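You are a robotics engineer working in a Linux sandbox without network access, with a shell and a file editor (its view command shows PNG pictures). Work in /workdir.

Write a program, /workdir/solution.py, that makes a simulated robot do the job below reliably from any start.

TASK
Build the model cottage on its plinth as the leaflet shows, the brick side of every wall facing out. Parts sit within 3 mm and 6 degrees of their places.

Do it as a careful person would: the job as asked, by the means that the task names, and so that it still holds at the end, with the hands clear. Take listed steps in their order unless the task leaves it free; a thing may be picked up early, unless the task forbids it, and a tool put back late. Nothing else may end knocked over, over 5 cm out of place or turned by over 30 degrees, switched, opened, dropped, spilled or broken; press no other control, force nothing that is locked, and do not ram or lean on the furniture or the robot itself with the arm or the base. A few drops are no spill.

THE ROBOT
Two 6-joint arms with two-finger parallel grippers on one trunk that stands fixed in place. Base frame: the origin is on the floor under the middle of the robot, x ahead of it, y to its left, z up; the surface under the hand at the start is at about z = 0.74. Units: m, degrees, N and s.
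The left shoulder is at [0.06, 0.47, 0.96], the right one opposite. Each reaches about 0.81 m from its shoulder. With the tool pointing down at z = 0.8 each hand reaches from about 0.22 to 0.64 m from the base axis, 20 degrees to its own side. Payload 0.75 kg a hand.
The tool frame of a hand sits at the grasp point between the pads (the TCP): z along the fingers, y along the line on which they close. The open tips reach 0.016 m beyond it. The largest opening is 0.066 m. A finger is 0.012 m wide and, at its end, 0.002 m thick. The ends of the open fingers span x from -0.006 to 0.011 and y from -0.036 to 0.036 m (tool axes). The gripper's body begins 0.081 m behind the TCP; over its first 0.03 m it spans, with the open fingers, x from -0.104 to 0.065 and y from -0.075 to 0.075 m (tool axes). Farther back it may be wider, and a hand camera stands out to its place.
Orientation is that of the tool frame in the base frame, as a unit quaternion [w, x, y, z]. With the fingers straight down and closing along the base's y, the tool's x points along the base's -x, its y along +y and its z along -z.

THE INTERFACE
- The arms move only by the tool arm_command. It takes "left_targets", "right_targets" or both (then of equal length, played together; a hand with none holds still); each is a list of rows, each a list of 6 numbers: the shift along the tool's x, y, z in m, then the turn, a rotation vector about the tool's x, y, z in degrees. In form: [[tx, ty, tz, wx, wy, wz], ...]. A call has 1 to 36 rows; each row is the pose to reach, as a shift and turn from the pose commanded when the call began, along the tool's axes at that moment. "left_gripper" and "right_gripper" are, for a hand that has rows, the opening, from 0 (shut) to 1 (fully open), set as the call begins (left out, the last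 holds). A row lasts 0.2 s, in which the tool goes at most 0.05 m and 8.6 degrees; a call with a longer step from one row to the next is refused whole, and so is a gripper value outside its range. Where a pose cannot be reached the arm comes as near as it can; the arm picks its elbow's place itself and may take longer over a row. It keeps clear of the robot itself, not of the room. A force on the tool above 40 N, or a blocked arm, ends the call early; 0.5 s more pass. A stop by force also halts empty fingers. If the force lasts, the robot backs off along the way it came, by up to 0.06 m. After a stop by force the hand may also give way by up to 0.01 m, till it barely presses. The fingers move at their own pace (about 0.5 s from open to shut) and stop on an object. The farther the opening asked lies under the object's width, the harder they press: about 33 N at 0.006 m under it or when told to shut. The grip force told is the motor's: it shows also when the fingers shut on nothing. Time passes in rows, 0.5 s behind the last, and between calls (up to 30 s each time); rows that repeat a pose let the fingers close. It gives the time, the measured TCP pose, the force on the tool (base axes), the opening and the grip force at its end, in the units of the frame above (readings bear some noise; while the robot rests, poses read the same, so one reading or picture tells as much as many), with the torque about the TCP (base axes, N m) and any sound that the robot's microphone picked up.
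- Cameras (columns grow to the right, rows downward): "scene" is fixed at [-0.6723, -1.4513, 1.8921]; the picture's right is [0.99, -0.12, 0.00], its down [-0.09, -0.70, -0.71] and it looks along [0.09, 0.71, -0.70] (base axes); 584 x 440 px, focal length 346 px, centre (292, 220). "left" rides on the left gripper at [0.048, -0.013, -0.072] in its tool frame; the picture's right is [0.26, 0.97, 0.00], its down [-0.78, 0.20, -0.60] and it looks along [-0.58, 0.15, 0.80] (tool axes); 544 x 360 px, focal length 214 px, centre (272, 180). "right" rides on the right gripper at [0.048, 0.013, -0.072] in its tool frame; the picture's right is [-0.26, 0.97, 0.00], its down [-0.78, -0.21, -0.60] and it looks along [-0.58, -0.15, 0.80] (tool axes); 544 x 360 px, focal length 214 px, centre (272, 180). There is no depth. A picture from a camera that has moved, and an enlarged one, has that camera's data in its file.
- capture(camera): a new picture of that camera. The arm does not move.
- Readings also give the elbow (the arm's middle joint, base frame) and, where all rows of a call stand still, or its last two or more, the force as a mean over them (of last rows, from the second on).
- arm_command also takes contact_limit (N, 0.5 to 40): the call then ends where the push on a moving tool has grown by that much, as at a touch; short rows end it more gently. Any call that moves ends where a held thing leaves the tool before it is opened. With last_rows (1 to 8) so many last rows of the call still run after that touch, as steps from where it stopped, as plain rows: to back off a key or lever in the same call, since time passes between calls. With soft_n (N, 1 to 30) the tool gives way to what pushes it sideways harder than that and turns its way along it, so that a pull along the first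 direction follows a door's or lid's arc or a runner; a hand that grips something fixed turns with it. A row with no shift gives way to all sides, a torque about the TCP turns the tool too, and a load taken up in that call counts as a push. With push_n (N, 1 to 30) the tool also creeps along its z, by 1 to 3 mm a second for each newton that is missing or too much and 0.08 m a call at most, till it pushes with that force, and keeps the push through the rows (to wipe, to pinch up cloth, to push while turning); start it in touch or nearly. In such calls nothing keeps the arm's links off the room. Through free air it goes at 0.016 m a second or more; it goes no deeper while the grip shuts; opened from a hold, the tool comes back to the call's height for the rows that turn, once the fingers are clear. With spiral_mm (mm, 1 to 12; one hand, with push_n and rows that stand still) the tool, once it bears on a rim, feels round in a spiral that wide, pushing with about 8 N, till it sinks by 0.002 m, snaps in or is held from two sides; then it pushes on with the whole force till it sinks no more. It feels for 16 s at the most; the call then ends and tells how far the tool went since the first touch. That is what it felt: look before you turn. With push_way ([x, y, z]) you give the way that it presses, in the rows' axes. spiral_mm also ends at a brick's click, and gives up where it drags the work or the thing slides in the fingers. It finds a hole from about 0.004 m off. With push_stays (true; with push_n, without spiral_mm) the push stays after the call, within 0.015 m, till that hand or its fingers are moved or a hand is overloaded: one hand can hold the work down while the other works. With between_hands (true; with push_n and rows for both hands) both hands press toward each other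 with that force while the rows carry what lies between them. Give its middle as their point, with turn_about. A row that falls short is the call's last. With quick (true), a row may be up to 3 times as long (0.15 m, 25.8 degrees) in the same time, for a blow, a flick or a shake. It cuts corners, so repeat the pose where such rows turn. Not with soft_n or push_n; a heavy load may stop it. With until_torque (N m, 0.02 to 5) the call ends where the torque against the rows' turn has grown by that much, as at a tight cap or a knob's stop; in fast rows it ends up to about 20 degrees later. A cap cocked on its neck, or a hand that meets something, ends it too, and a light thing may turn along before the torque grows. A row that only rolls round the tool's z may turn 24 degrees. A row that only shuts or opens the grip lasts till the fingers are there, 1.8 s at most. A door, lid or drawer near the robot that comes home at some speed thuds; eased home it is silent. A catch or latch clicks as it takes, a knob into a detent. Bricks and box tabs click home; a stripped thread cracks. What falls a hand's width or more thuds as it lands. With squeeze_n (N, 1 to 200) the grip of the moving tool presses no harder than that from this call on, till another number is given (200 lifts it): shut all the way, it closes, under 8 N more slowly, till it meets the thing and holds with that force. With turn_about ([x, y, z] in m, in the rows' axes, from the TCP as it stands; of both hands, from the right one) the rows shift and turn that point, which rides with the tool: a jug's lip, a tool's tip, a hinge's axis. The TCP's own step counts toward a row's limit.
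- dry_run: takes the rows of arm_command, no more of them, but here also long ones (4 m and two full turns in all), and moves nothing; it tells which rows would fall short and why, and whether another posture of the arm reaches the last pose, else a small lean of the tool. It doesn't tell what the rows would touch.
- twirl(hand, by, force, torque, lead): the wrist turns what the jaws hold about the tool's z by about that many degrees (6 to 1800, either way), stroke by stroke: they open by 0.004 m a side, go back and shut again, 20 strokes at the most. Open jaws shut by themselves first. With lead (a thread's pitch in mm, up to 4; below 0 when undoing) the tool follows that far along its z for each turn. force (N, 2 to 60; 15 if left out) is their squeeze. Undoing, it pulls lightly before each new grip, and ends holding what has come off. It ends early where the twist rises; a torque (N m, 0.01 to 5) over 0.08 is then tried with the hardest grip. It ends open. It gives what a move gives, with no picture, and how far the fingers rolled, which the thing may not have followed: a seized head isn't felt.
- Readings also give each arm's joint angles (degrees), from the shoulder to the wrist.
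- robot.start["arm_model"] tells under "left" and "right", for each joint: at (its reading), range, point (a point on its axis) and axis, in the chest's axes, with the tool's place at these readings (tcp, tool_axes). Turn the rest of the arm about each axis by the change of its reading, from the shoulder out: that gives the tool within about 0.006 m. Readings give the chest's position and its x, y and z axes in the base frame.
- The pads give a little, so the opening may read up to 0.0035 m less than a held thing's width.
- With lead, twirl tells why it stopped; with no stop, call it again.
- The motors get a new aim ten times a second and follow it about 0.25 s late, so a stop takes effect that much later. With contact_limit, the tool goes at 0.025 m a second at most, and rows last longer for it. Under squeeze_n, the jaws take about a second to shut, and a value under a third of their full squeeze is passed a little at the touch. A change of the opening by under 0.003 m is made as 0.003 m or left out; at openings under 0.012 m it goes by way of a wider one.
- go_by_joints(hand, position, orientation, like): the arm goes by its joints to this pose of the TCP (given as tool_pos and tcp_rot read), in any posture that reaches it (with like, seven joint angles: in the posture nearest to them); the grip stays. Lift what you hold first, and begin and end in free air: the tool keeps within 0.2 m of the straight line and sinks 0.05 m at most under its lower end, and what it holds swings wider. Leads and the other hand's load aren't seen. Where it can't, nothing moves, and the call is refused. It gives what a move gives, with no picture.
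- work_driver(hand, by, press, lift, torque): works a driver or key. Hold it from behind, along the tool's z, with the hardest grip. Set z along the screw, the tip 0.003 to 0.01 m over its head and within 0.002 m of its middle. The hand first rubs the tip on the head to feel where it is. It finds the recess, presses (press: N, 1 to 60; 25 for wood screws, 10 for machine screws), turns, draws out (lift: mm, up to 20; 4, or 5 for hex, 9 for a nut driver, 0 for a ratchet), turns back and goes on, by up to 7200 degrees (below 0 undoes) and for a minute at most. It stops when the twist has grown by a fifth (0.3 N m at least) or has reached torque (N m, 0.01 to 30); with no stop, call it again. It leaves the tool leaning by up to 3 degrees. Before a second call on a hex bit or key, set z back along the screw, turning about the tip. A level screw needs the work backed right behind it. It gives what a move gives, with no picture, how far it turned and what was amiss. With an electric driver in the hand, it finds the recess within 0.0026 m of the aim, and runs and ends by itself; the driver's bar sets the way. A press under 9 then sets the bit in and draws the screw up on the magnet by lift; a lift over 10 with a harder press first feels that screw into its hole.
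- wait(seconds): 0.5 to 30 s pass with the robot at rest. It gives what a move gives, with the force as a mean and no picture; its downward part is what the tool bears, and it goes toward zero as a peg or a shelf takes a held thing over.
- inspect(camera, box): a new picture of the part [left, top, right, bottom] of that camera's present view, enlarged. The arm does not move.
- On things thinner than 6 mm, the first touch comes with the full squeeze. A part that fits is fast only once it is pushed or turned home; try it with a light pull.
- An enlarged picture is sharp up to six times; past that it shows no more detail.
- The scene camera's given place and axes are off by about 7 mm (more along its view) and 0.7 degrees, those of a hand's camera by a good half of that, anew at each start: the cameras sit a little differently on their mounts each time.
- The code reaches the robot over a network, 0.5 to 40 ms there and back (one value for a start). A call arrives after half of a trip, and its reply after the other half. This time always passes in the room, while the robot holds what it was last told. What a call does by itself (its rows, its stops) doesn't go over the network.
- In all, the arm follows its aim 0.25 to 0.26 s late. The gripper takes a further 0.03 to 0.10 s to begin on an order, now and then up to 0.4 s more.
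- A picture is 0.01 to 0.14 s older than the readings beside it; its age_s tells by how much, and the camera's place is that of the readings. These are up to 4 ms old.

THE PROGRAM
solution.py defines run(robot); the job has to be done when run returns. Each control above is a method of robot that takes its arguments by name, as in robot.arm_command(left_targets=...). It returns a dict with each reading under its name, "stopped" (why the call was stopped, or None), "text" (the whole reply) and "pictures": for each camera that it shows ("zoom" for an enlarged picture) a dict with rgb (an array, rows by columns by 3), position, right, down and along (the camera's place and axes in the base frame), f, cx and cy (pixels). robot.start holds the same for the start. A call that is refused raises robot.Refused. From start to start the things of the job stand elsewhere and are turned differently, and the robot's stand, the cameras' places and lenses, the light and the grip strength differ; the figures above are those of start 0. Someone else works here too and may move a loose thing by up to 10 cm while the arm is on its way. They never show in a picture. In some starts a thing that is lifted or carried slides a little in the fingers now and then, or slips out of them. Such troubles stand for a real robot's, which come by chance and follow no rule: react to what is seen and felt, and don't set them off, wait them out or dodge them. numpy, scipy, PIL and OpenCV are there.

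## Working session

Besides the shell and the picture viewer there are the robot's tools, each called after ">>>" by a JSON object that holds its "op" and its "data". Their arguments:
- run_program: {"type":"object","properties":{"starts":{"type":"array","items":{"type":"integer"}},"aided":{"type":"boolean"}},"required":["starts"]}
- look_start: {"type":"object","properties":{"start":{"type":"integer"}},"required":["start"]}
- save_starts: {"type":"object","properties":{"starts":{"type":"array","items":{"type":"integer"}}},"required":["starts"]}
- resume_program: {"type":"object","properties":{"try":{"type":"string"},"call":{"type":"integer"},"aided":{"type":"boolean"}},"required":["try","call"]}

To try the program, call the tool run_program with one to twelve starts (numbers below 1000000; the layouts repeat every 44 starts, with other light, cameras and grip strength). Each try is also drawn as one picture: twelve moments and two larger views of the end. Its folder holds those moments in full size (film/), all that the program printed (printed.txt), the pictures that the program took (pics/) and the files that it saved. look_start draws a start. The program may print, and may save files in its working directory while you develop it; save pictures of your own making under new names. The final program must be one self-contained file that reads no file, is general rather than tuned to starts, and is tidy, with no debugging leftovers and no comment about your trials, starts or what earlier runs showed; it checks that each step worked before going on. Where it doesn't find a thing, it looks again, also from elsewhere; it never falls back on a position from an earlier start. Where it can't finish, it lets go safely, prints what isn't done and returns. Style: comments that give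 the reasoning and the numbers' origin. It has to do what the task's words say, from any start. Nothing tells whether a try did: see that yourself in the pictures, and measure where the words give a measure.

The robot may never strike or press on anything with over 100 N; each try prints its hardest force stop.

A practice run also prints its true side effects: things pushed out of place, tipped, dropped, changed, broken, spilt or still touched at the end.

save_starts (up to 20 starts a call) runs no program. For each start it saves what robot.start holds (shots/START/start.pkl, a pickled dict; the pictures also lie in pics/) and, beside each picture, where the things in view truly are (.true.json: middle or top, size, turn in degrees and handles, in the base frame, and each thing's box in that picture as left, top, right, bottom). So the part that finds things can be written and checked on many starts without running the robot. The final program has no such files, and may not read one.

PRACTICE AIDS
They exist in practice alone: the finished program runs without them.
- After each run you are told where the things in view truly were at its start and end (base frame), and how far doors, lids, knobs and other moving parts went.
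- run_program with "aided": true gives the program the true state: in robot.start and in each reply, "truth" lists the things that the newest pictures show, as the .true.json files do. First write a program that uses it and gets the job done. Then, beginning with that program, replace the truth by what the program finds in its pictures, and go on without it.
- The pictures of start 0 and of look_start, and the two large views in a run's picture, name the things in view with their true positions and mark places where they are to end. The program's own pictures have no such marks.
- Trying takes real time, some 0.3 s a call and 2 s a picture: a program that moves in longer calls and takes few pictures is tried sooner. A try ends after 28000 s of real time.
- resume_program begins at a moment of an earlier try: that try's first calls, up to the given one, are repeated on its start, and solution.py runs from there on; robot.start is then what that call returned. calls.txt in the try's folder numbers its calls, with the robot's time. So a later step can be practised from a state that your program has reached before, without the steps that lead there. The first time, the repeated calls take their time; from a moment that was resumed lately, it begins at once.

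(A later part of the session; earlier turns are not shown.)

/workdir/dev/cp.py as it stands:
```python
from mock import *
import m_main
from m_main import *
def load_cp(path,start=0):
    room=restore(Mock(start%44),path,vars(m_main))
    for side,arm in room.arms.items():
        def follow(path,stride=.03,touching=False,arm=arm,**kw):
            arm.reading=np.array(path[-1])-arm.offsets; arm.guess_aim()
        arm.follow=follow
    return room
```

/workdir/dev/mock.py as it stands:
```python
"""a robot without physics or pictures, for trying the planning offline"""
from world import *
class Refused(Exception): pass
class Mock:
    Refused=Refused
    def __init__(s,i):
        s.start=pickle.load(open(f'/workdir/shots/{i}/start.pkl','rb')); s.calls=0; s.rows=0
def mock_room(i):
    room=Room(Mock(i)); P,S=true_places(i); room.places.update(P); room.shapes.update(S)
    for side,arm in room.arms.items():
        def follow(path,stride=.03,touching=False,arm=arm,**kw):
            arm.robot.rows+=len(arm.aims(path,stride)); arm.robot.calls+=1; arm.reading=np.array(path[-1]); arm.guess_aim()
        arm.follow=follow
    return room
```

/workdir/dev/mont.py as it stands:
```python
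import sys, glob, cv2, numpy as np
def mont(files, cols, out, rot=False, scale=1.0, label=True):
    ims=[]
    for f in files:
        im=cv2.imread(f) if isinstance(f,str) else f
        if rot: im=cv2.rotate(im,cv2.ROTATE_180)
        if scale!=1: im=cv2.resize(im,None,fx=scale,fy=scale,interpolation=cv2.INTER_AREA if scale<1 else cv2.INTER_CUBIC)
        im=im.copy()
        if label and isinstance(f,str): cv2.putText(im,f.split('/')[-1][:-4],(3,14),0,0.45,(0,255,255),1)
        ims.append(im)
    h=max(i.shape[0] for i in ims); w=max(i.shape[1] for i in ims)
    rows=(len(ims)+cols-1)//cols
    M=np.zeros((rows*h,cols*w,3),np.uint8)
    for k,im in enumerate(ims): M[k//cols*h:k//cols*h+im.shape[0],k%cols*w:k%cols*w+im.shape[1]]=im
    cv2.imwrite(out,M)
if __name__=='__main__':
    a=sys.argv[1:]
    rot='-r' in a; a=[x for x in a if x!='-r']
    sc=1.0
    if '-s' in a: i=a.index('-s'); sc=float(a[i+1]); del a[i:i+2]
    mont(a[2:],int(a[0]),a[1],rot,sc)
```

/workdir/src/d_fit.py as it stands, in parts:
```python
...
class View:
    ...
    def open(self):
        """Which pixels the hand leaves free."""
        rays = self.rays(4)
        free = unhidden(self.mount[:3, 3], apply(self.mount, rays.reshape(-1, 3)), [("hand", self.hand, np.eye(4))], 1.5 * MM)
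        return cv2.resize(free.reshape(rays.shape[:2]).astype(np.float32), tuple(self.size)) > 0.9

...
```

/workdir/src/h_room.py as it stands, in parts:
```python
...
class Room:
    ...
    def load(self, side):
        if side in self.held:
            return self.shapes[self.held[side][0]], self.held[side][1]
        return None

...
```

>>> {"op": "run_program", "data": {"starts": [2,4,5,7,9,17,19,33], "aided": true}}

```text
start 2: the program ran to its end; ended at 1402 s after 511 calls; force stops 0; side effects: none; picture: runs/028_start2/film.png
truly, at the start (base frame, m): cottage plinth middle [0.421, 0.06, 0.753], turned -95.0 degrees; corner pier middle [0.309, 0.135, 0.752], turned -22.0 degrees; corner pier middle [0.374, 0.25, 0.794], turned -90.0 degrees; corner pier middle [0.446, 0.25, 0.794], turned -90.0 degrees; corner pier middle [0.569, 0.243, 0.783], turned 171.0 degrees; doorway wall middle [0.295, 0.383, 0.786], turned -90.0 degrees; weathered wall middle [0.36, 0.383, 0.786], turned -90.0 degrees; gable wall middle [0.435, 0.383, 0.81], turned -90.0 degrees; gable wall middle [0.51, 0.383, 0.81], turned -90.0 degrees; model door middle [0.333, -0.129, 0.79], turned -89.0 degrees; chimney stack middle [0.337, -0.299, 0.839], turned -89.0 degrees; model lamp post middle [0.334, -0.194, 0.799], turned -89.0 degrees; slate roof middle [0.479, -0.191, 0.784], turned -89.0 degrees; chimney pot middle [0.41, -0.313, 0.76], turned -89.0 degrees; wall parts board middle [0.41, 0.335, 0.755], turned -90.0 degrees; roof parts board middle [0.42, -0.213, 0.753], turned -89.0 degrees
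truly, at the end (base frame, m): cottage plinth middle [0.421, 0.06, 0.753], turned -95.0 degrees; corner pier middle [0.478, -0.01, 0.794], turned 86.0 degrees; corner pier middle [0.489, 0.12, 0.794], turned 176.0 degrees; corner pier middle [0.389, -0.003, 0.794], turned -5.0 degrees; corner pier middle [0.399, 0.127, 0.794], turned -95.0 degrees; doorway wall middle [0.394, 0.062, 0.802], turned -94.0 degrees; weathered wall middle [0.484, 0.055, 0.802], turned 85.0 degrees; gable wall middle [0.444, 0.122, 0.826], turned 176.0 degrees; gable wall middle [0.434, -0.006, 0.826], turned -5.0 degrees; model door middle [0.403, 0.083, 0.79], turned -95.0 degrees; chimney stack middle [0.436, 0.028, 0.84], turned -94.0 degrees; model lamp post middle [0.346, -0.023, 0.799], turned -95.0 degrees; slate roof middle [0.439, 0.059, 0.866], turned -95.0 degrees; chimney pot middle [0.437, 0.028, 0.931], turned -94.0 degrees; folded t-shirt middle [0.42, -0.513, 0.771], turned -89.0 degrees; folded t-shirt middle [0.428, -0.508, 0.75], turned -91.0 degrees
The cottage is built.

start 4: the program ran to its end; ended at 1404 s after 410 calls; force stops 0; side effects: none; picture: runs/028_start4/film.png
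truly, at the start (base frame, m): cottage plinth middle [0.445, 0.006, 0.753], turned -95.0 degrees; corner pier middle [0.286, 0.097, 0.752], turned -18.0 degrees; corner pier middle [0.374, 0.2, 0.794], turned -90.0 degrees; corner pier middle [0.419, 0.139, 0.77], turned -19.0 degrees; corner pier middle [0.577, 0.186, 0.783], turned 134.0 degrees; doorway wall middle [0.295, 0.333, 0.786], turned -90.0 degrees; weathered wall middle [0.36, 0.333, 0.786], turned -90.0 degrees; gable wall middle [0.435, 0.333, 0.81], turned -90.0 degrees; gable wall middle [0.51, 0.333, 0.81], turned -90.0 degrees; model door middle [0.322, -0.176, 0.79], turned -90.0 degrees; chimney stack middle [0.322, -0.346, 0.839], turned -90.0 degrees; model lamp post middle [0.322, -0.241, 0.799], turned -90.0 degrees; slate roof middle [0.467, -0.241, 0.784], turned -90.0 degrees; chimney pot middle [0.395, -0.361, 0.76], turned -90.0 degrees; wall parts board middle [0.41, 0.285, 0.755], turned -90.0 degrees; roof parts board middle [0.407, -0.261, 0.753], turned -90.0 degrees
truly, at the end (base frame, m): cottage plinth middle [0.444, 0.006, 0.753], turned -95.0 degrees; corner pier middle [0.513, 0.066, 0.795], turned 175.0 degrees; corner pier middle [0.412, -0.056, 0.795], turned -6.0 degrees; corner pier middle [0.502, -0.064, 0.795], turned 86.0 degrees; corner pier middle [0.577, 0.186, 0.783], turned 136.0 degrees; doorway wall middle [0.295, 0.333, 0.786], turned -90.0 degrees; weathered wall middle [0.36, 0.333, 0.786], turned -90.0 degrees; gable wall middle [0.435, 0.333, 0.81], turned -90.0 degrees; gable wall middle [0.51, 0.333, 0.81], turned -90.0 degrees; model door middle [0.428, 0.03, 0.79], turned -94.0 degrees; chimney stack middle [0.46, -0.025, 0.84], turned -95.0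 degrees; model lamp post middle [0.322, -0.241, 0.799], turned -90.0 degrees; slate roof middle [0.467, -0.241, 0.784], turned -90.0 degrees; chimney pot middle [0.395, -0.361, 0.76], turned -90.0 degrees; folded t-shirt middle [0.42, -0.563, 0.771], turned -89.0 degrees; folded t-shirt middle [0.429, -0.558, 0.75], turned -91.0 degrees
Trouble: no arm can both take the pier 4 and build it in.
Trouble: no arm can both take the pier 4 and build it in.
Trouble: no arm can both take the pier 4 and build it in.
Trouble: no arm can both take the pier 4 and build it in.
Trouble: no arm can both take the pier 4 and build it in.
Trouble: no arm can both take the pier 4 and build it in.
Not built in: pier 4, first gable, second gable, doorway wall, weathered wall, roof, lamp post, pot.

start 5: the program crashed; ended at 3167 s after 957 calls; force stops 0; side effects: none; picture: runs/028_start5/film.png
truly, at the start (base frame, m): cottage plinth middle [0.421, 0.064, 0.753], turned -90.0 degrees; corner pier middle [0.432, 0.189, 0.771], turned -156.0 degrees; corner pier middle [0.374, 0.25, 0.794], turned -90.0 degrees; corner pier middle [0.386, 0.196, 0.783], turned 92.0 degrees; corner pier middle [0.567, 0.207, 0.783], turned 179.0 degrees; doorway wall middle [0.295, 0.383, 0.786], turned -90.0 degrees; weathered wall middle [0.36, 0.383, 0.786], turned -90.0 degrees; gable wall middle [0.435, 0.383, 0.81], turned -90.0 degrees; gable wall middle [0.51, 0.383, 0.81], turned -90.0 degrees; model door middle [0.355, -0.123, 0.79], turned -92.0 degrees; chimney stack middle [0.348, -0.293, 0.839], turned -92.0 degrees; model lamp post middle [0.352, -0.188, 0.799], turned -92.0 degrees; slate roof middle [0.497, -0.194, 0.784], turned -92.0 degrees; wall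 parts board middle [0.41, 0.335, 0.755], turned -90.0 degrees; roof parts board middle [0.436, -0.211, 0.753], turned -92.0 degrees
truly, at the end (base frame, m): cottage plinth middle [0.421, 0.064, 0.753], turned -90.0 degrees; corner pier middle [0.484, -0.001, 0.794], turned 90.0 degrees; corner pier middle [0.393, -0.001, 0.795], turned 0.0 degrees; corner pier middle [0.395, 0.13, 0.794], turned -90.0 degrees; corner pier middle [0.485, 0.129, 0.794], turned 180.0 degrees; doorway wall middle [0.394, 0.065, 0.802], turned -91.0 degrees; weathered wall middle [0.485, 0.064, 0.802], turned 90.0 degrees; gable wall middle [0.44, 0.13, 0.826], turned 179.0 degrees; gable wall middle [0.439, -0.001, 0.826], turned -1.0 degrees; model door middle [0.402, 0.086, 0.79], turned -91.0 degrees; chimney stack middle [0.439, 0.034, 0.84], turned -90.0 degrees; model lamp post middle [0.352, -0.024, 0.799], turned -90.0 degrees; slate roof middle [0.44, 0.063, 0.866], turned -90.0 degrees; chimney pot middle [0.42, -0.311, 0.76], turned -92.0 degrees; roof parts board middle [0.436, -0.211, 0.753], turned -92.0 degrees; folded t-shirt middle [0.42, -0.513, 0.771], turned -89.0 degrees
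t call last):
  File "<frozen runpy>", line 203, in _run_module_as_main
  File "<frozen runpy>", line 88, in _run_code
  File "solution.py", line 2691, in run
    work(room)
    ~~~~^^^^^^
  File "solution.py", line 2648, in work
    find_lost(room)
    ~~~~~~~~~^^^^^^
  File "solution.py", line 2315, in find_lost
    if not any(search(room, names, *area, hints) for area in areas + [(room.places[base][:3, 3], 0.25) for base in BASES]):
           ~~~^^^^^^^^^^^^^^^^^^^^^^^^^^^^^^^^^^^^^^^^^^^^^^^^^^^^^^^^^^^^^^^^^^^^^^^^^^^^^^^^^^^^^^^^^^^^^^^^^^^^^^^^^^^^
  File "solution.py", line 2315, in <genexpr>
    if not any(search(room, names, *area, hints) for area in areas + [(room.places[base][:3, 3], 0.25) for base in BASES]):
               ~~~~~~^^^^^^^^^^^^^^^^^^^^^^^^^^^
  File "solution.py", line 2127, in search
    views += align(room, gather(room, points, count, taken=views), points.mean(0))
             ~~~~~^^^^^^^^^^^^^^^^^^^^^^^^^^^^^^^^^^^^^^^^^^^^^^^^^^^^^^^^^^^^^^^^
  File "solution.py", line 2060, in align
    fit = measure(room, views, "plinth", BASE_SLACK, [name for name in BASES[1:] if name in room.places] + near)
  File "solution.py", line 1784, in measure
    return Fit(views, poses, priors, {n: shape for n, shape, _ in bodies}, [name, *landmarks]).hunt()
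           ~~~~~~~~~~~~~~~~~~~~~~~~~~~~~~~~~~~~~~~~~~~~~~~~~~~~~~~~~~~~~~~~~~~~~~~~~~~~~~~~~~~~~~~~^^
  File "solution.py", line 928, in hunt
    fit = max((start.branch().move(change).settle(3).trace(fine=True).settle(2.5, 1.5)
               for change in start.leaps(0.5 if k else 1, 1.6 + 0.2 * k)), key=Fit.merit)
  File "solution.py", line 928, in <genexpr>
    fit = max((start.branch().move(change).settle(3).trace(fine=True).settle(2.5, 1.5)
               ~~~~~~~~~~~~~~~~~~~~~~~~~~~~~~~~~~~~~~~~~~~~~~~~~~~~~~~~~~~~~^^^^^^^^^^
  File "solution.py", line 873, in settle
    self.cov = np.linalg.inv(H)
               ~~~~~~~~~~~~~^^^
    ainv = _umath_linalg.inv(a, signature=signature)
    raise LinAlgError("Singular matrix")
numpy.linalg.LinAlgError: Singular matrix

start 7: the program ran to its end; ended at 1351 s after 488 calls; force stops 0; side effects: none; picture: runs/028_start7/film.png
truly, at the start (base frame, m): cottage plinth middle [0.406, 0.007, 0.753], turned -84.0 degrees; corner pier middle [0.289, 0.114, 0.752], turned 9.0 degrees; corner pier middle [0.378, 0.204, 0.794], turned -91.0 degrees; corner pier middle [0.44, 0.163, 0.791], turned -76.0 degrees; corner pier middle [0.609, 0.289, 0.752], turned -83.0 degrees; doorway wall middle [0.301, 0.338, 0.786], turned -91.0 degrees; weathered wall middle [0.366, 0.337, 0.786], turned -91.0 degrees; gable wall middle [0.441, 0.336, 0.81], turned -91.0 degrees; gable wall middle [0.516, 0.335, 0.81], turned -91.0 degrees; model door middle [0.312, -0.169, 0.79], turned -92.0 degrees; chimney stack middle [0.305, -0.339, 0.839], turned -92.0 degrees; model lamp post middle [0.309, -0.234, 0.799], turned -92.0 degrees; slate roof middle [0.454, -0.24, 0.784], turned -92.0 degrees; chimney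 pot middle [0.377, -0.357, 0.76], turned -92.0 degrees; wall parts board middle [0.415, 0.289, 0.755], turned -91.0 degrees; roof parts board middle [0.393, -0.258, 0.753], turned -92.0 degrees
truly, at the end (base frame, m): cottage plinth middle [0.406, 0.007, 0.753], turned -84.0 degrees; corner pier middle [0.386, -0.06, 0.795], turned 6.0 degrees; corner pier middle [0.462, 0.079, 0.794], turned -174.0 degrees; corner pier middle [0.372, 0.069, 0.794], turned -84.0 degrees; corner pier middle [0.476, -0.05, 0.794], turned 96.0 degrees; doorway wall middle [0.379, 0.005, 0.802], turned -84.0 degrees; weathered wall middle [0.469, 0.014, 0.802], turned 96.0 degrees; gable wall middle [0.417, 0.074, 0.826], turned -174.0 degrees; gable wall middle [0.432, -0.055, 0.826], turned 6.0 degrees; chimney stack middle [0.428, -0.021, 0.84], turned -83.0 degrees; model lamp post middle [0.349, -0.088, 0.799], turned -84.0 degrees; slate roof middle [0.424, 0.01, 0.866], turned -83.0 degrees; chimney pot middle [0.428, -0.021, 0.931], turned -83.0 degrees; folded t-shirt middle [0.42, -0.563, 0.771], turned -89.0 degrees; folded t-shirt middle [0.429, -0.558, 0.75], turned -91.0 degrees; wall parts board middle [0.415, 0.289, 0.755], turned -91.0 degrees
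The cottage is built.

start 9: the program ran to its end; ended at 1726 s after 536 calls; force stops 0; side effects: none; picture: runs/028_start9/film.png
truly, at the start (base frame, m): cottage plinth middle [0.417, 0.102, 0.753], turned -91.0 degrees; corner pier middle [0.277, 0.19, 0.752], turned 111.0 degrees; corner pier middle [0.374, 0.3, 0.794], turned -90.0 degrees; corner pier middle [0.462, 0.222, 0.77], turned 89.0 degrees; corner pier middle [0.576, 0.32, 0.783], turned -108.0 degrees; doorway wall middle [0.295, 0.433, 0.786], turned -90.0 degrees; weathered wall middle [0.36, 0.433, 0.786], turned -90.0 degrees; gable wall middle [0.435, 0.433, 0.81], turned -90.0 degrees; gable wall middle [0.51, 0.433, 0.81], turned -90.0 degrees; model door middle [0.324, -0.069, 0.79], turned -93.0 degrees; chimney stack middle [0.315, -0.239, 0.839], turned -93.0 degrees; model lamp post middle [0.321, -0.134, 0.799], turned -93.0 degrees; slate roof middle [0.465, -0.142, 0.784], turned -93.0 degrees; chimney pot middle [0.387, -0.258, 0.76], turned -93.0 degrees; wall parts board middle [0.41, 0.385, 0.755], turned -90.0 degrees; roof parts board middle [0.404, -0.159, 0.753], turned -93.0 degrees
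truly, at the end (base frame, m): cottage plinth middle [0.417, 0.102, 0.753], turned -91.0 degrees; corner pier middle [0.478, 0.035, 0.794], turned 89.0 degrees; corner pier middle [0.388, 0.038, 0.794], turned -1.0 degrees; corner pier middle [0.481, 0.165, 0.794], turned 178.0 degrees; corner pier middle [0.391, 0.168, 0.794], turned -91.0 degrees; doorway wall middle [0.39, 0.102, 0.802], turned -91.0 degrees; weathered wall middle [0.48, 0.1, 0.802], turned 89.0 degrees; gable wall middle [0.436, 0.166, 0.826], turned 179.0 degrees; gable wall middle [0.433, 0.036, 0.826], turned -2.0 degrees; chimney stack middle [0.434, 0.072, 0.84], turned -91.0 degrees; model lamp post middle [0.346, 0.015, 0.799], turned -91.0 degrees; slate roof middle [0.435, 0.101, 0.866], turned -91.0 degrees; chimney pot middle [0.434, 0.071, 0.931], turned 25.0 degrees; folded t-shirt middle [0.42, -0.463, 0.771], turned -89.0 degrees; folded t-shirt middle [0.428, -0.458, 0.75], turned -91.0 degrees; wall parts board middle [0.41, 0.385, 0.755], turned -90.0 degrees
The cottage is built.

start 17: the program ran to its end; ended at 3709 s after 959 calls; force stops 0; side effects: none; picture: runs/028_start17/film.png
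truly, at the start (base frame, m): cottage plinth middle [0.443, 0.105, 0.753], turned -83.0 degrees; corner pier middle [0.302, 0.3, 0.794], turned -90.0 degrees; corner pier middle [0.394, 0.238, 0.769], turned -165.0 degrees; corner pier middle [0.446, 0.3, 0.794], turned -90.0 degrees; corner pier middle [0.569, 0.321, 0.783], turned 98.0 degrees; doorway wall middle [0.295, 0.433, 0.786], turned -90.0 degrees; weathered wall middle [0.36, 0.433, 0.786], turned -90.0 degrees; gable wall middle [0.435, 0.433, 0.81], turned -90.0 degrees; gable wall middle [0.51, 0.433, 0.81], turned -90.0 degrees; model door middle [0.322, -0.075, 0.79], turned -88.0 degrees; chimney stack middle [0.328, -0.245, 0.839], turned -88.0 degrees; model lamp post middle [0.324, -0.14, 0.799], turned -88.0 degrees; slate roof middle [0.469, -0.136, 0.784], turned -88.0 degrees; chimney pot middle [0.401, -0.258, 0.76], turned -88.0 degrees; roof parts board middle [0.41, -0.158, 0.753], turned -88.0 degrees; wall parts board middle [0.41, 0.385, 0.755], turned -90.0 degrees
truly, at the end (base frame, m): cottage plinth middle [0.443, 0.105, 0.753], turned -83.0 degrees; corner pier middle [0.408, 0.167, 0.794], turned -83.0 degrees; corner pier middle [0.514, 0.049, 0.794], turned 97.0 degrees; corner pier middle [0.424, 0.038, 0.794], turned 7.0 degrees; corner pier middle [0.497, 0.178, 0.794], turned -173.0 degrees; doorway wall middle [0.417, 0.103, 0.802], turned -83.0 degrees; weathered wall middle [0.506, 0.114, 0.802], turned 97.0 degrees; gable wall middle [0.453, 0.172, 0.826], turned -173.0 degrees; gable wall middle [0.469, 0.044, 0.826], turned 7.0 degrees; chimney stack middle [0.464, 0.078, 0.84], turned -83.0 degrees; model lamp post middle [0.387, 0.01, 0.799], turned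 -85.0 degrees; slate roof middle [0.461, 0.107, 0.866], turned -83.0 degrees; chimney pot middle [0.464, 0.077, 0.931], turned -25.0 degrees; folded t-shirt middle [0.42, -0.463, 0.771], turned -89.0 degrees; folded t-shirt middle [0.428, -0.458, 0.75], turned -91.0 degrees; wall parts board middle [0.41, 0.385, 0.755], turned -90.0 degrees
Trouble: the second gable is not found.
Trouble: the stack is not found.
Trouble: the plinth is not where it was.
Trouble: the plinth is not where it was.
Trouble: the plinth is not where it was.
Trouble: the plinth is not where it was.
Not built in: stack, second gable, roof, lamp post, pot.

start 19: the program ran to its end; ended at 2501 s after 826 calls; force stops 0; side effects: none; picture: runs/028_start19/film.png
truly, at the start (base frame, m): cottage plinth middle [0.51, -0.045, 0.753], turned -86.0 degrees; corner pier middle [0.406, 0.143, 0.794], turned -87.0 degrees; corner pier middle [0.478, 0.147, 0.794], turned -87.0 degrees; corner pier middle [0.523, 0.085, 0.771], turned -167.0 degrees; corner pier middle [0.622, 0.154, 0.794], turned -87.0 degrees; doorway wall middle [0.392, 0.276, 0.786], turned -87.0 degrees; weathered wall middle [0.457, 0.279, 0.786], turned -87.0 degrees; gable wall middle [0.532, 0.283, 0.81], turned -87.0 degrees; gable wall middle [0.607, 0.287, 0.81], turned -87.0 degrees; model door middle [0.429, -0.213, 0.79], turned -91.0 degrees; chimney stack middle [0.428, -0.383, 0.839], turned -91.0 degrees; model lamp post middle [0.429, -0.278, 0.799], turned -91.0 degrees; slate roof middle [0.574, -0.279, 0.784], turned -91.0 degrees; chimney pot middle [0.501, -0.398, 0.76], turned -91.0 degrees; roof parts board middle [0.514, -0.298, 0.753], turned -91.0 degrees; wall parts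 board middle [0.51, 0.234, 0.755], turned -87.0 degrees
truly, at the end (base frame, m): cottage plinth middle [0.51, -0.045, 0.753], turned -86.0 degrees; corner pier middle [0.568, 0.024, 0.795], turned -177.0 degrees; corner pier middle [0.478, 0.018, 0.795], turned -86.0 degrees; corner pier middle [0.488, -0.112, 0.795], turned 4.0 degrees; corner pier middle [0.578, -0.105, 0.795], turned 95.0 degrees; doorway wall middle [0.483, -0.047, 0.802], turned -85.0 degrees; weathered wall middle [0.573, -0.041, 0.802], turned 95.0 degrees; gable wall middle [0.523, 0.021, 0.826], turned -176.0 degrees; gable wall middle [0.533, -0.109, 0.826], turned 5.0 degrees; model door middle [0.489, -0.025, 0.79], turned -86.0 degrees; chimney stack middle [0.53, -0.074, 0.84], turned -85.0 degrees; model lamp post middle [0.449, -0.139, 0.799], turned -85.0 degrees; slate roof middle [0.595, 0.502, 0.776], turned 39.0 degrees; chimney pot middle [0.53, -0.074, 0.931], turned -85.0 degrees; folded t-shirt middle [0.52, -0.613, 0.771], turned -89.0 degrees
Trouble: the second gable does not sit right.
Trouble: the lamp post is not where it was.
Trouble: the roof has shifted in the hand.
Trouble: the plinth is not where it was.
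Trouble: the plinth is not where it was.
Trouble: the plinth is not where it was.
Trouble: the plinth is not where it was.
Not built in: roof, lamp post, pot.
Not seen to sit right: pier 1, first gable.

start 33: the program ran to its end; ended at 2047 s after 630 calls; force stops 0; side effects: none; picture: runs/028_start33/film.png
truly, at the start (base frame, m): cottage plinth middle [0.499, -0.031, 0.753], turned -91.0 degrees; corner pier middle [0.293, 0.148, 0.783], turned 158.0 degrees; corner pier middle [0.424, 0.15, 0.794], turned -90.0 degrees; corner pier middle [0.497, 0.089, 0.773], turned -6.0 degrees; corner pier middle [0.65, 0.16, 0.777], turned 99.0 degrees; doorway wall middle [0.345, 0.283, 0.786], turned -90.0 degrees; weathered wall middle [0.41, 0.283, 0.786], turned -90.0 degrees; gable wall middle [0.485, 0.283, 0.81], turned -90.0 degrees; gable wall middle [0.56, 0.283, 0.81], turned -90.0 degrees; model door middle [0.403, -0.23, 0.79], turned -90.0 degrees; chimney stack middle [0.404, -0.4, 0.839], turned -90.0 degrees; model lamp post middle [0.403, -0.295, 0.799], turned -90.0 degrees; slate roof middle [0.548, -0.293, 0.784], turned -90.0 degrees; chimney pot middle [0.477, -0.414, 0.76], turned -90.0 degrees; roof parts board middle [0.488, -0.314, 0.753], turned -90.0 degrees; wall parts board middle [0.46, 0.235, 0.755], turned -90.0 degrees
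truly, at the end (base frame, m): cottage plinth middle [0.499, -0.031, 0.753], turned -91.0 degrees; corner pier middle [0.564, 0.033, 0.794], turned 178.0 degrees; corner pier middle [0.474, 0.034, 0.794], turned -90.0 degrees; corner pier middle [0.561, -0.098, 0.794], turned 89.0 degrees; corner pier middle [0.471, -0.096, 0.794], turned -1.0 degrees; doorway wall middle [0.472, -0.031, 0.802], turned -91.0 degrees; weathered wall middle [0.563, -0.032, 0.802], turned 89.0 degrees; gable wall middle [0.518, 0.034, 0.826], turned 179.0 degrees; gable wall middle [0.516, -0.096, 0.826], turned -1.0 degrees; model door middle [0.481, -0.009, 0.79], turned -91.0 degrees; chimney stack middle [0.517, -0.062, 0.84], turned -91.0 degrees; model lamp post middle [0.43, -0.118, 0.799], turned -91.0 degrees; slate roof middle [0.517, -0.032, 0.866], turned -91.0 degrees; chimney pot middle [0.517, -0.062, 0.931], turned -91.0 degrees; folded t-shirt middle [0.47, -0.613, 0.771], turned -89.0 degrees; folded t-shirt middle [0.479, -0.608, 0.75], turned -91.0 degrees
The cottage is built.
```

```bash
cd /workdir; tail -n 2 runs/028_start*/log.txt | cut -c1-120; echo; grep -n "" runs/028_start5/log.txt | sed -n '/before pot/,$p' | cut -c1-220 | head -60
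```

```text
==> runs/028_start17/log.txt <==
[6769 2022] TROUBLE the plinth is not where it was
[6769 2022] checkpoint 957 trouble

==> runs/028_start19/log.txt <==
[4558  879] TROUBLE the plinth is not where it was
[4558  879] checkpoint 818 trouble

==> runs/028_start2/log.txt <==
[2798  492]   fit90 pot [('1', 0.67, 62), ('1', 0.78, 81), ('1', 0.75, 76), ('1', 0.76, 76)] {'plinth': 0.76} moved [ 0.
[2798  492] judge pot True [0.24 0.86 0.1  0.3  0.04 0.49]

==> runs/028_start33/log.txt <==
[4337 1004]   fit121 pot [('1', 0.63, 69), ('1', 0.69, 86), ('1', 0.72, 84), ('1', 0.78, 83)] {'plinth': 0.73} moved [-0
[4337 1004] judge pot True [ 0.    0.72  0.12 -0.27 -0.34  0.88]

==> runs/028_start4/log.txt <==
[2611  505] TROUBLE no arm can both take the pier 4 and build it in
[2611  505] checkpoint 409 trouble

==> runs/028_start5/log.txt <==
[5624 1359]   likeliest pier 2 [0.39 0.08 0.81] 299 ['0.35/1']
[5624 1359]   views 206

==> runs/028_start7/log.txt <==
[2743  506]   fit91 pot [('1', 0.78, 76), ('1', 0.71, 73), ('1', 0.63, 74), ('1', 0.6, 81)] {'plinth': 0.73} moved [ 1.1
[2743  506] judge pot True [ 1.12  0.79  0.08 -0.26 -0.03  0.86]

==> runs/028_start9/log.txt <==
[3547  727]   fit104 pot [('1', 0.67, 75), ('1', 0.64, 44), ('1', 0.67, 70), ('1', 0.67, 75)] {'plinth': 0.66} moved [ 0
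[3547  727] judge pot True [ 0.35  0.94  0.02 -0.37  0.17  0.68]
```

```bash
cd /workdir; grep -n "" runs/028_start17/log.txt | sed -n '/holding pot/,$p' | cut -c1-230 | grep -v views | head -64
```

```text
364:[3322  752] checkpoint 474 holding pot
365:[3338  754]   fit83 pot [('r', 0.71, 58), ('l', 0.83, 57)] {'plinth': 0.0, 'stack': 0.65, 'roof': 0.62, 'second ': 0.0} moved [-0.96  0.78  0.05  1.21 -1.34  3.11]
366:[3338  754]    doubt 0.39 lead 0.71
367:[3338  754] hover pot lean [ 0.13 -0.29  0.  ] [-0.9   0.76  0.03  1.33 -2.63  3.76]
368:[3342  754]   line up [ 0.51  0.1  -0.39]
369:[3344  754]   press None 4 [-0.1   0.04  0.13  0.   -0.47 -0.71] [1.1 1.4 1.8]
370:[3347  754]   press None 1 [-0.   -0.1   0.03  0.1   0.19  0.75] [-1.  -1.7  4. ]
371:[3350  756]   fit84 pot [('r', 0.7, 35), ('l', 0.71, 48)] {'plinth': 0.0, 'stack': 0.65, 'roof': 0.62, 'second ': 0.0} moved [-0.45  0.73  0.24 -0.49  0.04 -0.45]
372:[3351  756]    doubt 0.33 lead 0.63
373:[3351  756]   entered [ 0.03 -0.36 -0.34]
374:[3351  756] seat 0.0 [-0.46  0.69  0.25  0.18 -0.3   0.76] [-1.  -1.7  4. ]
375:[3365  757]   fit85 pot [('r', 0.69, 89), ('l', 0.78, 98)] {'plinth': 0.83, 'roof': 0.67, 'stack': 0.68, 'second ': 0.0} moved [-0.2   0.36  0.27 -0.27  0.38  0.22]
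376:[3365  757]    doubt 0.74 lead 0.7
377:[3385  762]   fit86 pot [('r', 0.67, 89), ('1', 0.78, 98), ('l', 0.86, 84)] {'plinth': 0.83, 'roof': 0.66, 'stack': 0.65, 'second ': 0.0} moved [-0.04  0.47  0.35 -0.22 -0.23  0.47]
378:[3385  762]    doubt 0.61 lead 0.74
379:[3403  765]   fit87 pot [('r', 0.66, 89), ('1', 0.78, 98), ('1', 0.85, 84), ('l', 0.8, 100)] {'plinth': 0.83, 'roof': 0.66, 'stack': 0.65, 'second ': 0.0} moved [ 0.08  0.23  0.41 -0.2  -0.3   0.63]
380:[3403  765]    doubt 0.56 lead 0.75
381:[3403  765] judge pot True [ 0.08  0.23  0.18 -0.79 -0.87  0.63]
382:[3506  793]   fit88 plinth [('1', 0.76, 216), ('1', 0.63, 82), ('1', 0.55, 199), ('1', 0.5, 142)] {'door': 0.0, 'stack': 0.56, 'pier 1': 0.55, 'pier 2': 0.44, 'pier 3': 0.43, 'pier 4': 0.85, 'first g': 0.65, 'second ': 0.45, '
383:[3509  794]   fit89 door [('1', 0.0, 0), ('1', 0.0, 0), ('1', 0.63, 6), ('1', 0.0, 0)] {'plinth': 0.64} moved [-0.03 -0.11 -0.19  0.61 -0.36 -0.05]
384:[3516  799]   fit90 stack [('1', 0.69, 54), ('1', 0.68, 42), ('1', 0.52, 56), ('1', 0.57, 53)] {'plinth': 0.64} moved [ 0.05  0.63 -2.5  -1.73  0.59  1.09]
385:[3516  799] judge stack True [ 0.05  0.63 -2.48 -1.63  0.72  1.14]
386:[3524  803]   fit91 pier 1 [('1', 0.6, 52), ('1', 0.0, 0), ('1', 0.51, 40), ('1', 0.0, 0)] {'plinth': 0.64} moved [-0.26  0.77  0.32 -0.14 -0.24  1.48]
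387:[3524  803] judge pier 1 True [-0.26  0.76  0.31 -0.06  0.01  1.51]
388:[3529  807]   fit92 pier 2 [('1', 0.0, 0), ('1', 0.0, 0), ('1', 0.45, 133), ('1', 0.43, 109)] {'plinth': 0.64} moved [-0.17  0.39  0.17 -0.46  1.92 -0.13]
389:[3577  816]   fit93 pier 2 [('1', 0.38, 92), ('1', 0.45, 135), ('1', 0.55, 134)] {'plinth': 0.59, 'lamp po': 0.6, 'second ': 0.53, 'doorway': 0.46} moved [-0.26 -0.03  1.17 -0.59  1.09  0.05]
390:[3590  824]   fit94 pier 2 [('1', 0.37, 93), ('1', 0.45, 135), ('1', 0.55, 134)] {'plinth': 0.59, 'lamp po': 0.6, 'second ': 0.53, 'doorway': 0.46} moved [-0.27  0.01  1.45 -0.64  1.11  0.03]
391:[3595  828]   fit95 pier 3 [('1', 0.0, 0), ('1', 0.0, 0), ('1', 0.47, 163), ('1', 0.44, 134)] {'plinth': 0.62} moved [ 0.71 -1.18 -0.97  0.58  2.61 -0.34]
392:[3630  836]   fit96 pier 3 [('1', 0.5, 125), ('1', 0.54, 132), ('1', 0.48, 162)] {'plinth': 0.56, 'second ': 0.48, 'weather': 0.0, 'stack': 0.53} moved [-0.05  0.03 -1.79 -0.82  1.75 -0.68]
393:[3631  836] judge pier 3 True [-0.03  0.04 -1.74 -0.36  1.5  -0.74]
394:[3632  836]   fit97 pier 4 [('1', 0.85, 32), ('1', 0.0, 0), ('1', 0.0, 0), ('1', 0.0, 0)] {'plinth': 0.62} moved [-0.19  0.23  0.07 -0.35 -0.14 -0.06]
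395:[3633  837]   fit98 first gable [('1', 0.71, 40), ('1', 0.0, 0), ('1', 0.0, 0), ('1', 0.0, 0)] {'plinth': 0.63} moved [ 1.36  0.02  0.22  0.21  0.93 -0.9 ]
396:[3634  837] judge first gable True [ 1.36  0.01  0.24  0.32  1.14 -0.84]
397:[3642  840]   fit99 second gable [('1', 0.0, 0), ('1', 0.0, 0), ('1', 0.45, 250), ('1', 0.45, 223)] {'plinth': 0.62} moved [-0.82  0.51  0.75 -0.66  0.52  0.68]
398:[3694  850]   fit100 second gable [('1', 0.38, 204), ('1', 0.51, 243), ('1', 0.48, 248)] {'plinth': 0.57, 'stack': 0.53, 'pier 3': 0.49, 'roof': 0.63} moved [-0.8  -0.08 -0.29 -0.22 -0.56  0.85]
399:[3707  859]   fit101 second gable [('1', 0.39, 206), ('1', 0.51, 244), ('1', 0.48, 245)] {'plinth': 0.57, 'stack': 0.52, 'pier 3': 0.49, 'roof': 0.63} moved [-0.87 -0.31 -0.66 -0.03 -0.67  0.88]
400:[3716  864]   fit102 doorway wall [('1', 0.0, 0), ('1', 0.0, 0), ('1', 0.5, 46), ('1', 0.36, 30)] {'plinth': 0.61} moved [-0.18 -0.96 -2.5  -1.32  3.01 -1.46]
401:[3765  873]   fit103 doorway wall [('1', 0.58, 145), ('1', 0.51, 173), ('1', 0.32, 25)] {'plinth': 0.65, 'door': 0.51, 'pier 1': 0.5, 'stack': 0.41} moved [ 0.3  -0.27 -0.08 -0.24  0.68  0.34]
402:[3765  873] judge doorway wall True [ 0.31 -0.28  0.16 -0.39  0.67  0.32]
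403:[3770  874]   fit104 weathered wall [('1', 0.0, 0), ('1', 0.0, 0), ('1', 0.52, 14), ('1', 0.0, 0)] {'plinth': 0.61} moved [-0.11 -0.79  0.11 -0.57 -0.24 -0.59]
404:[3775  876]   fit105 roof [('1', 0.67, 224), ('1', 0.65, 173), ('1', 0.61, 220), ('1', 0.65, 229)] {'plinth': 0.6} moved [-0.04  0.18 -0.37  0.14  0.06 -0.1 ]
405:[3775  876] judge roof True [-0.04  0.16 -0.37  0.03  0.14 -0.04]
406:[3777  877]   fit106 lamp post [('1', 0.7, 46), ('1', 0.69, 47), ('1', 0.61, 56), ('1', 0.59, 70)] {'plinth': 0.6} moved [-0.06 -0.32 -0.08  0.76  0.55  0.11]
407:[3777  877] judge lamp post True [-0.05 -0.33 -0.04  0.95  0.64  0.15]
408:[3779  877]   fit107 pot [('1', 0.66, 82), ('1', 0.77, 62), ('1', 0.59, 76), ('1', 0.59, 74)] {'plinth': 0.6} moved [-1.3   0.41 -0.28 -0.74 -0.72  0.82]
409:[3779  877] judge pot True [-1.3   0.4  -0.21 -0.69 -0.66  0.89]
410:[3892  912]   likeliest pier 2 [0.43 0.04 0.77] 480 ['0.52/24', '0.50/26', '0.40/-21', '0.39/-33']
412:[3946  922]   likeliest pier 2 [0.43 0.04 0.77] 433 ['0.64/41', '0.62/26', '0.47/7', '0.40/-13']
414:[3992  937]   likeliest pier 2 [0.43 0.04 0.77] 701 ['0.61/58', '0.59/54', '0.36/37', '0.48/-10']
416:[3992  938] judge pier 2 False [-0.37 -0.11 -1.36 -0.79  2.55  0.52]
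417:[4066  962]   likeliest second gable [0.47 0.05 0.77] 471 ['0.44/83', '0.43/-186']
419:[4073  968]   likeliest second gable [0.47 0.05 0.76] 394 ['0.33/51']
421:[4080  975]   likeliest second gable [0.47 0.05 0.76] 373 ['0.34/73']
423:[4088  983]   likeliest second gable [0.47 0.04 0.76] 515 ['0.36/80']
425:[4170 1009]   likeliest second gable [0.47 0.05 0.77] 717 ['0.43/124', '0.49/-162']
427:[4182 1020]   likeliest second gable [0.47 0.04 0.76] 540 ['0.33/106']
429:[4193 1031]   likeliest second gable [0.45 0.04 0.76] 587 ['0.27/73']
431:[4210 1047]   likeliest second gable [0.47 0.04 0.77] 703 ['0.43/124', '0.31/14', '0.27/28', '0.29/-7']
433:[4290 1069]   likeliest second gable [0.48 0.05 0.77] 237 ['0.41/30', '0.71/-178']
435:[4299 1077]   likeliest second gable [0.43 0.06 0.79] 242 ['0.33/46']
437:[4308 1085]   likeliest second gable [0.48 0.03 0.78] 335 ['0.29/36']
439:[4317 1093]   likeliest second gable [0.47 0.05 0.76] 202 ['0.33/48']
441:[4370 1107]   likeliest second gable [0.47 0.05 0.77] 452 ['0.48/22', '0.49/-142']
443:[4383 1117]   likeliest second gable [0.5  0.06 0.83] 536 ['0.31/-1']
```

```bash
cd /workdir/runs/028_start17/fits; python /workdir/dev/mont.py 1 /tmp/m.jpg 093.jpg 100.jpg 103.jpg; cd ../..; grep -n "" 028_start5/log.txt | grep -E "TROUBLE|checkpoint|judge.*False" | cut -c1-150 | tail -20; echo;  grep -n "" 028_start19/log.txt | grep -E "TROUBLE|checkpoint|judge.*False" | cut -c1-150 | tail -32
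```

```text
487:[3781  726] judge door False [ 0.23  2.53 -0.44  0.77  1.96  0.25]
490:[3824  734] judge stack False [ 0.01  0.34  2.49 -1.27 -1.84 -0.47]
493:[3878  748] judge pier 1 False [-2.4   0.52  0.19 -0.21 -5.5   1.67]
496:[3922  759] judge pier 2 False [-2.15 -0.06 -0.59 -0.71 -4.98  1.24]
499:[3968  772] judge pier 3 False [1.59 0.73 2.01 0.9  4.2  1.35]
502:[4000  780] judge pier 4 False [ 2.53  0.14  1.2  -0.91  5.35  0.96]
505:[4020  788] judge first gable False [ 2.89 -1.15  0.7   0.97  7.01  2.46]
508:[4054  801] judge second gable False [-2.86 -0.15 -0.38  0.78 -7.53  3.91]
511:[4099  810] judge doorway wall False [-0.35  2.2  -0.7   1.69  0.07 -0.19]
515:[4148  822] judge roof False [  0.05  -0.38  -0.46   1.58   0.91 -10.81]
517:[4149  822] judge lamp post False [-0.46 -0.07  0.04  1.15 -4.76  1.93]
521:[4204  827] judge pot False [   0.43   -0.14   -1.88  -21.41 -344.15 -160.63]
522:[4204  827] checkpoint 736 before door
523:[4205  827] judge door False [ 0.23  2.53 -0.44  0.77  1.96  0.25]
524:[4205  827] TROUBLE no arm can both take the door and build it in
525:[4205  827] checkpoint 736 trouble
530:[4262  855] judge pier 1 False [  0.27   0.63   1.07   3.42 -21.29   0.45]
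535:[4339  877] judge pier 3 False [ 1.96  0.27  4.95  2.45 18.76 -0.97]
551:[4546  942] judge weathered wall False [ 2.94  1.49 -2.04 -5.54  0.74 -3.73]
561:[4703  970] judge pot False [   0.46    0.45   -1.79  -22.48 -343.13 -151.12]

335:[2671  477] checkpoint 481 before weathered wall
343:[2726  480] checkpoint 499 holding weathered wall
365:[2946  545] checkpoint 523 before roof
370:[2979  546] checkpoint 530 holding roof
396:[3076  556] checkpoint 561 before lamp post
401:[3101  560] checkpoint 568 holding lamp post
414:[3161  568] checkpoint 583 before pot
419:[3181  570] checkpoint 590 holding pot
478:[3470  623] judge lamp post False [-0.05  0.04 -0.01  0.53  1.08 -0.36]
481:[3503  626] judge pot False [ 0.35  0.45  0.22 -1.03 -0.   -0.84]
482:[3503  626] checkpoint 666 before lamp post
486:[3524  630] TROUBLE the lamp post is not where it was
487:[3524  630] checkpoint 669 trouble
495:[3619  651] judge pier 1 False [ 0.34  0.5  -0.82 -1.84 -2.1   0.09]
505:[3722  677] judge first gable False [ 1.11 -0.4  -0.49 -1.27 -0.78  0.54]
514:[3800  687] judge roof False [-0.08 -1.63  0.04 -0.16 -0.11 -4.03]
516:[3802  688] judge lamp post False [ 0.76  0.01 -0.02  1.11  2.68  0.25]
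518:[3810  690] judge pot False [ 0.97  0.91  0.24 -1.68  0.33 -1.18]
521:[3886  694] checkpoint 738 before pier 1
523:[3887  695] checkpoint 738 before first gable
525:[3888  696] checkpoint 738 before roof
531:[3925  698] checkpoint 747 holding roof
539:[3987  717] TROUBLE the roof has shifted in the hand
540:[3987  717] checkpoint 754 trouble
544:[4166  771] TROUBLE the plinth is not where it was
545:[4166  771] checkpoint 777 trouble
548:[4270  807] TROUBLE the plinth is not where it was
549:[4270  807] checkpoint 787 trouble
552:[4361  834] TROUBLE the plinth is not where it was
553:[4361  834] checkpoint 796 trouble
557:[4558  879] TROUBLE the plinth is not where it was
558:[4558  879] checkpoint 818 trouble
```

View /tmp/m.jpg

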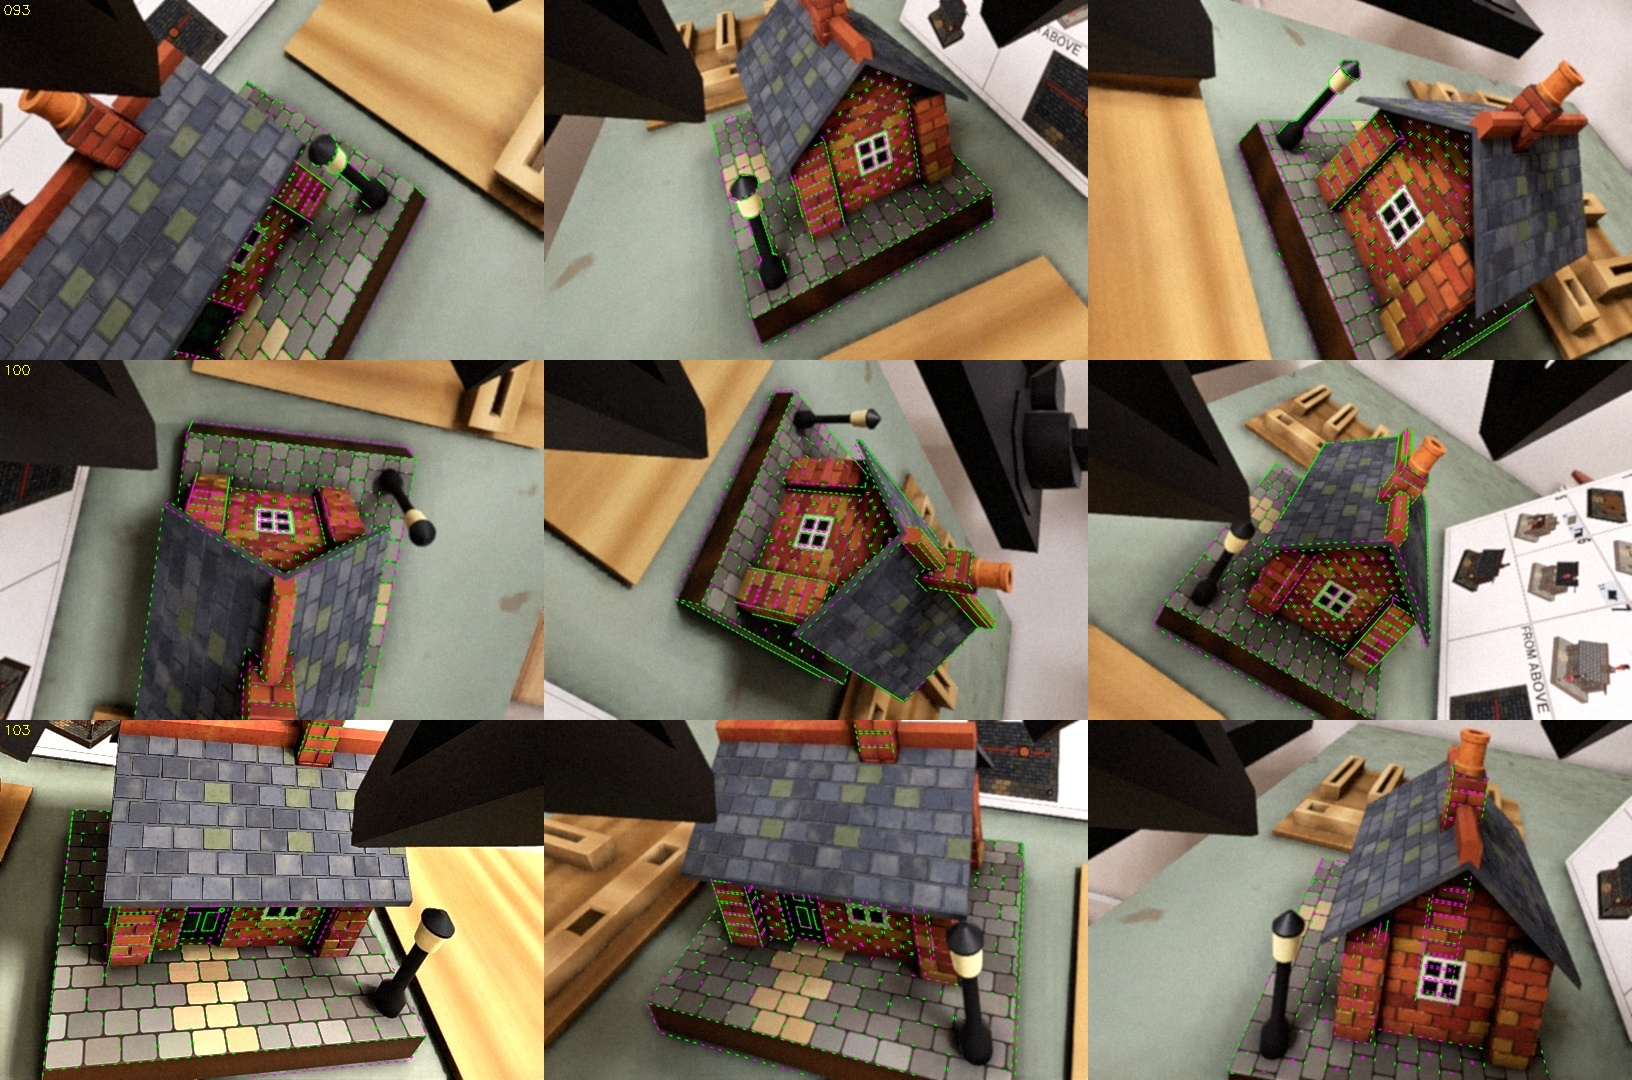

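```bash
cd /workdir/dev; export OMP_NUM_THREADS=1; python - <<'EOF'
from cp import *
import glob
for s in (5,17,19,2):
    L=sorted(glob.glob(f'/workdir/runs/028_start{s}/cp/*.pkl'),key=lambda p:int(p.split('/')[-1][:-4]))
    print(s,[(int(p.split('/')[-1][:-4]),float('%.0e'%abs(np.linalg.det(pickle.load(open(p,'rb'))[0]['places']['plinth'])-1))) for p in L[::3]+L[-1:]])
EOF
grep -E "plan|likeliest|TROUBLE" ../runs/028_start4/log.txt | cut -c1-200 | head -24
```

```text
5 [(117, 4e-16), (150, 3e-15), (224, 5e-14), (252, 2e-13), (287, 3e-12), (319, 2e-11), (384, 1e-09), (466, 4e-07), (540, 5e-05), (577, 0.002), (630, 0.02), (736, 0.05)]
17 [(107, 2e-16), (138, 1e-15), (196, 2e-14), (229, 1e-13), (264, 2e-12), (301, 1e-11), (366, 8e-10), (404, 6e-09), (467, 8e-07), (915, 1.0), (947, 1.0), (957, 1.0)]
19 [(112, 2e-15), (137, 6e-15), (202, 1e-13), (254, 8e-13), (293, 1e-11), (395, 3e-09), (458, 6e-08), (523, 4e-06), (568, 6e-05), (666, 0.01), (747, 0.1), (787, 0.2), (818, 0.2)]
2 [(105, 1e-16), (136, 3e-16), (191, 7e-15), (224, 3e-14), (256, 5e-13), (293, 4e-12), (363, 1e-09), (426, 6e-08), (469, 2e-06), (478, 2e-06)]
[ 353   58]   likeliest pier 1 [0.37 0.2  0.77] 811 ['0.74/115', '0.62/73', '0.67/41', '0.56/32']
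[ 400   63]   likeliest pier 1 [0.37 0.2  0.77] 416 ['0.76/47', '0.70/20', '0.62/8', '0.58/-1']
[ 477   83]   likeliest pier 2 [0.43 0.16 0.76] 1032 ['0.69/145', '0.59/86', '0.58/76', '0.55/56']
[ 551   95]   likeliest pier 2 [0.43 0.16 0.76] 624 ['0.68/56', '0.52/31', '0.56/7', '0.54/9']
[ 613  112]   likeliest pier 3 [0.29 0.12 0.75] 797 ['0.69/135', '0.65/70', '0.61/82', '0.57/104']
[ 682  120]   likeliest pier 3 [0.29 0.12 0.75] 478 ['0.74/98', '0.64/78', '0.63/59', '0.54/15']
[ 740  137]   likeliest pier 4 [0.37 0.38 0.76] 84 ['0.60/13', '0.61/7', '0.62/2', '0.60/-56']
[ 791  142]   likeliest pier 4 [0.37 0.38 0.76] 118 ['0.70/10', '0.66/14', '0.74/-15', '0.75/-21']
[ 828  154]   likeliest pier 4 [0.36 0.38 0.75] 293 ['0.72/23', '0.65/5', '0.65/-25', '0.64/-45']
[ 829  154] plan door [('right', array([ 0.,  0., 47.]), array([-0.26,  0.  , -0.97]))]
[ 880  158] plan stack [('right', array([  0.,   0., 141.]), array([-0.26,  0.  , -0.97]))]
[ 938  164] plan pier 2 [('left', array([ 0.,  0., 30.]), array([-0.  , -0.95, -0.31])), ('right', array([ 0.,  0., 65.]), array([ 0.31,  0.  , -0.95]))]
[1208  230] plan pier 3 [('right', array([ 0.,  0., 30.]), array([-0.  , -0.99, -0.16])), ('left', array([ 0.,  0., 65.]), array([ 0.  ,  0.31, -0.95]))]
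[1618  314] plan pier 1 [('left', array([ 0.,  0., 61.]), array([ 0.59, -0.  , -0.81]))]
[1772  349] TROUBLE no arm can both take the pier 4 and build it in
[1952  388] TROUBLE no arm can both take the pier 4 and build it in
[2116  417] TROUBLE no arm can both take the pier 4 and build it in
[2281  446] TROUBLE no arm can both take the pier 4 and build it in
[2453  476] TROUBLE no arm can both take the pier 4 and build it in
[2611  505] TROUBLE no arm can both take the pier 4 and build it in
```

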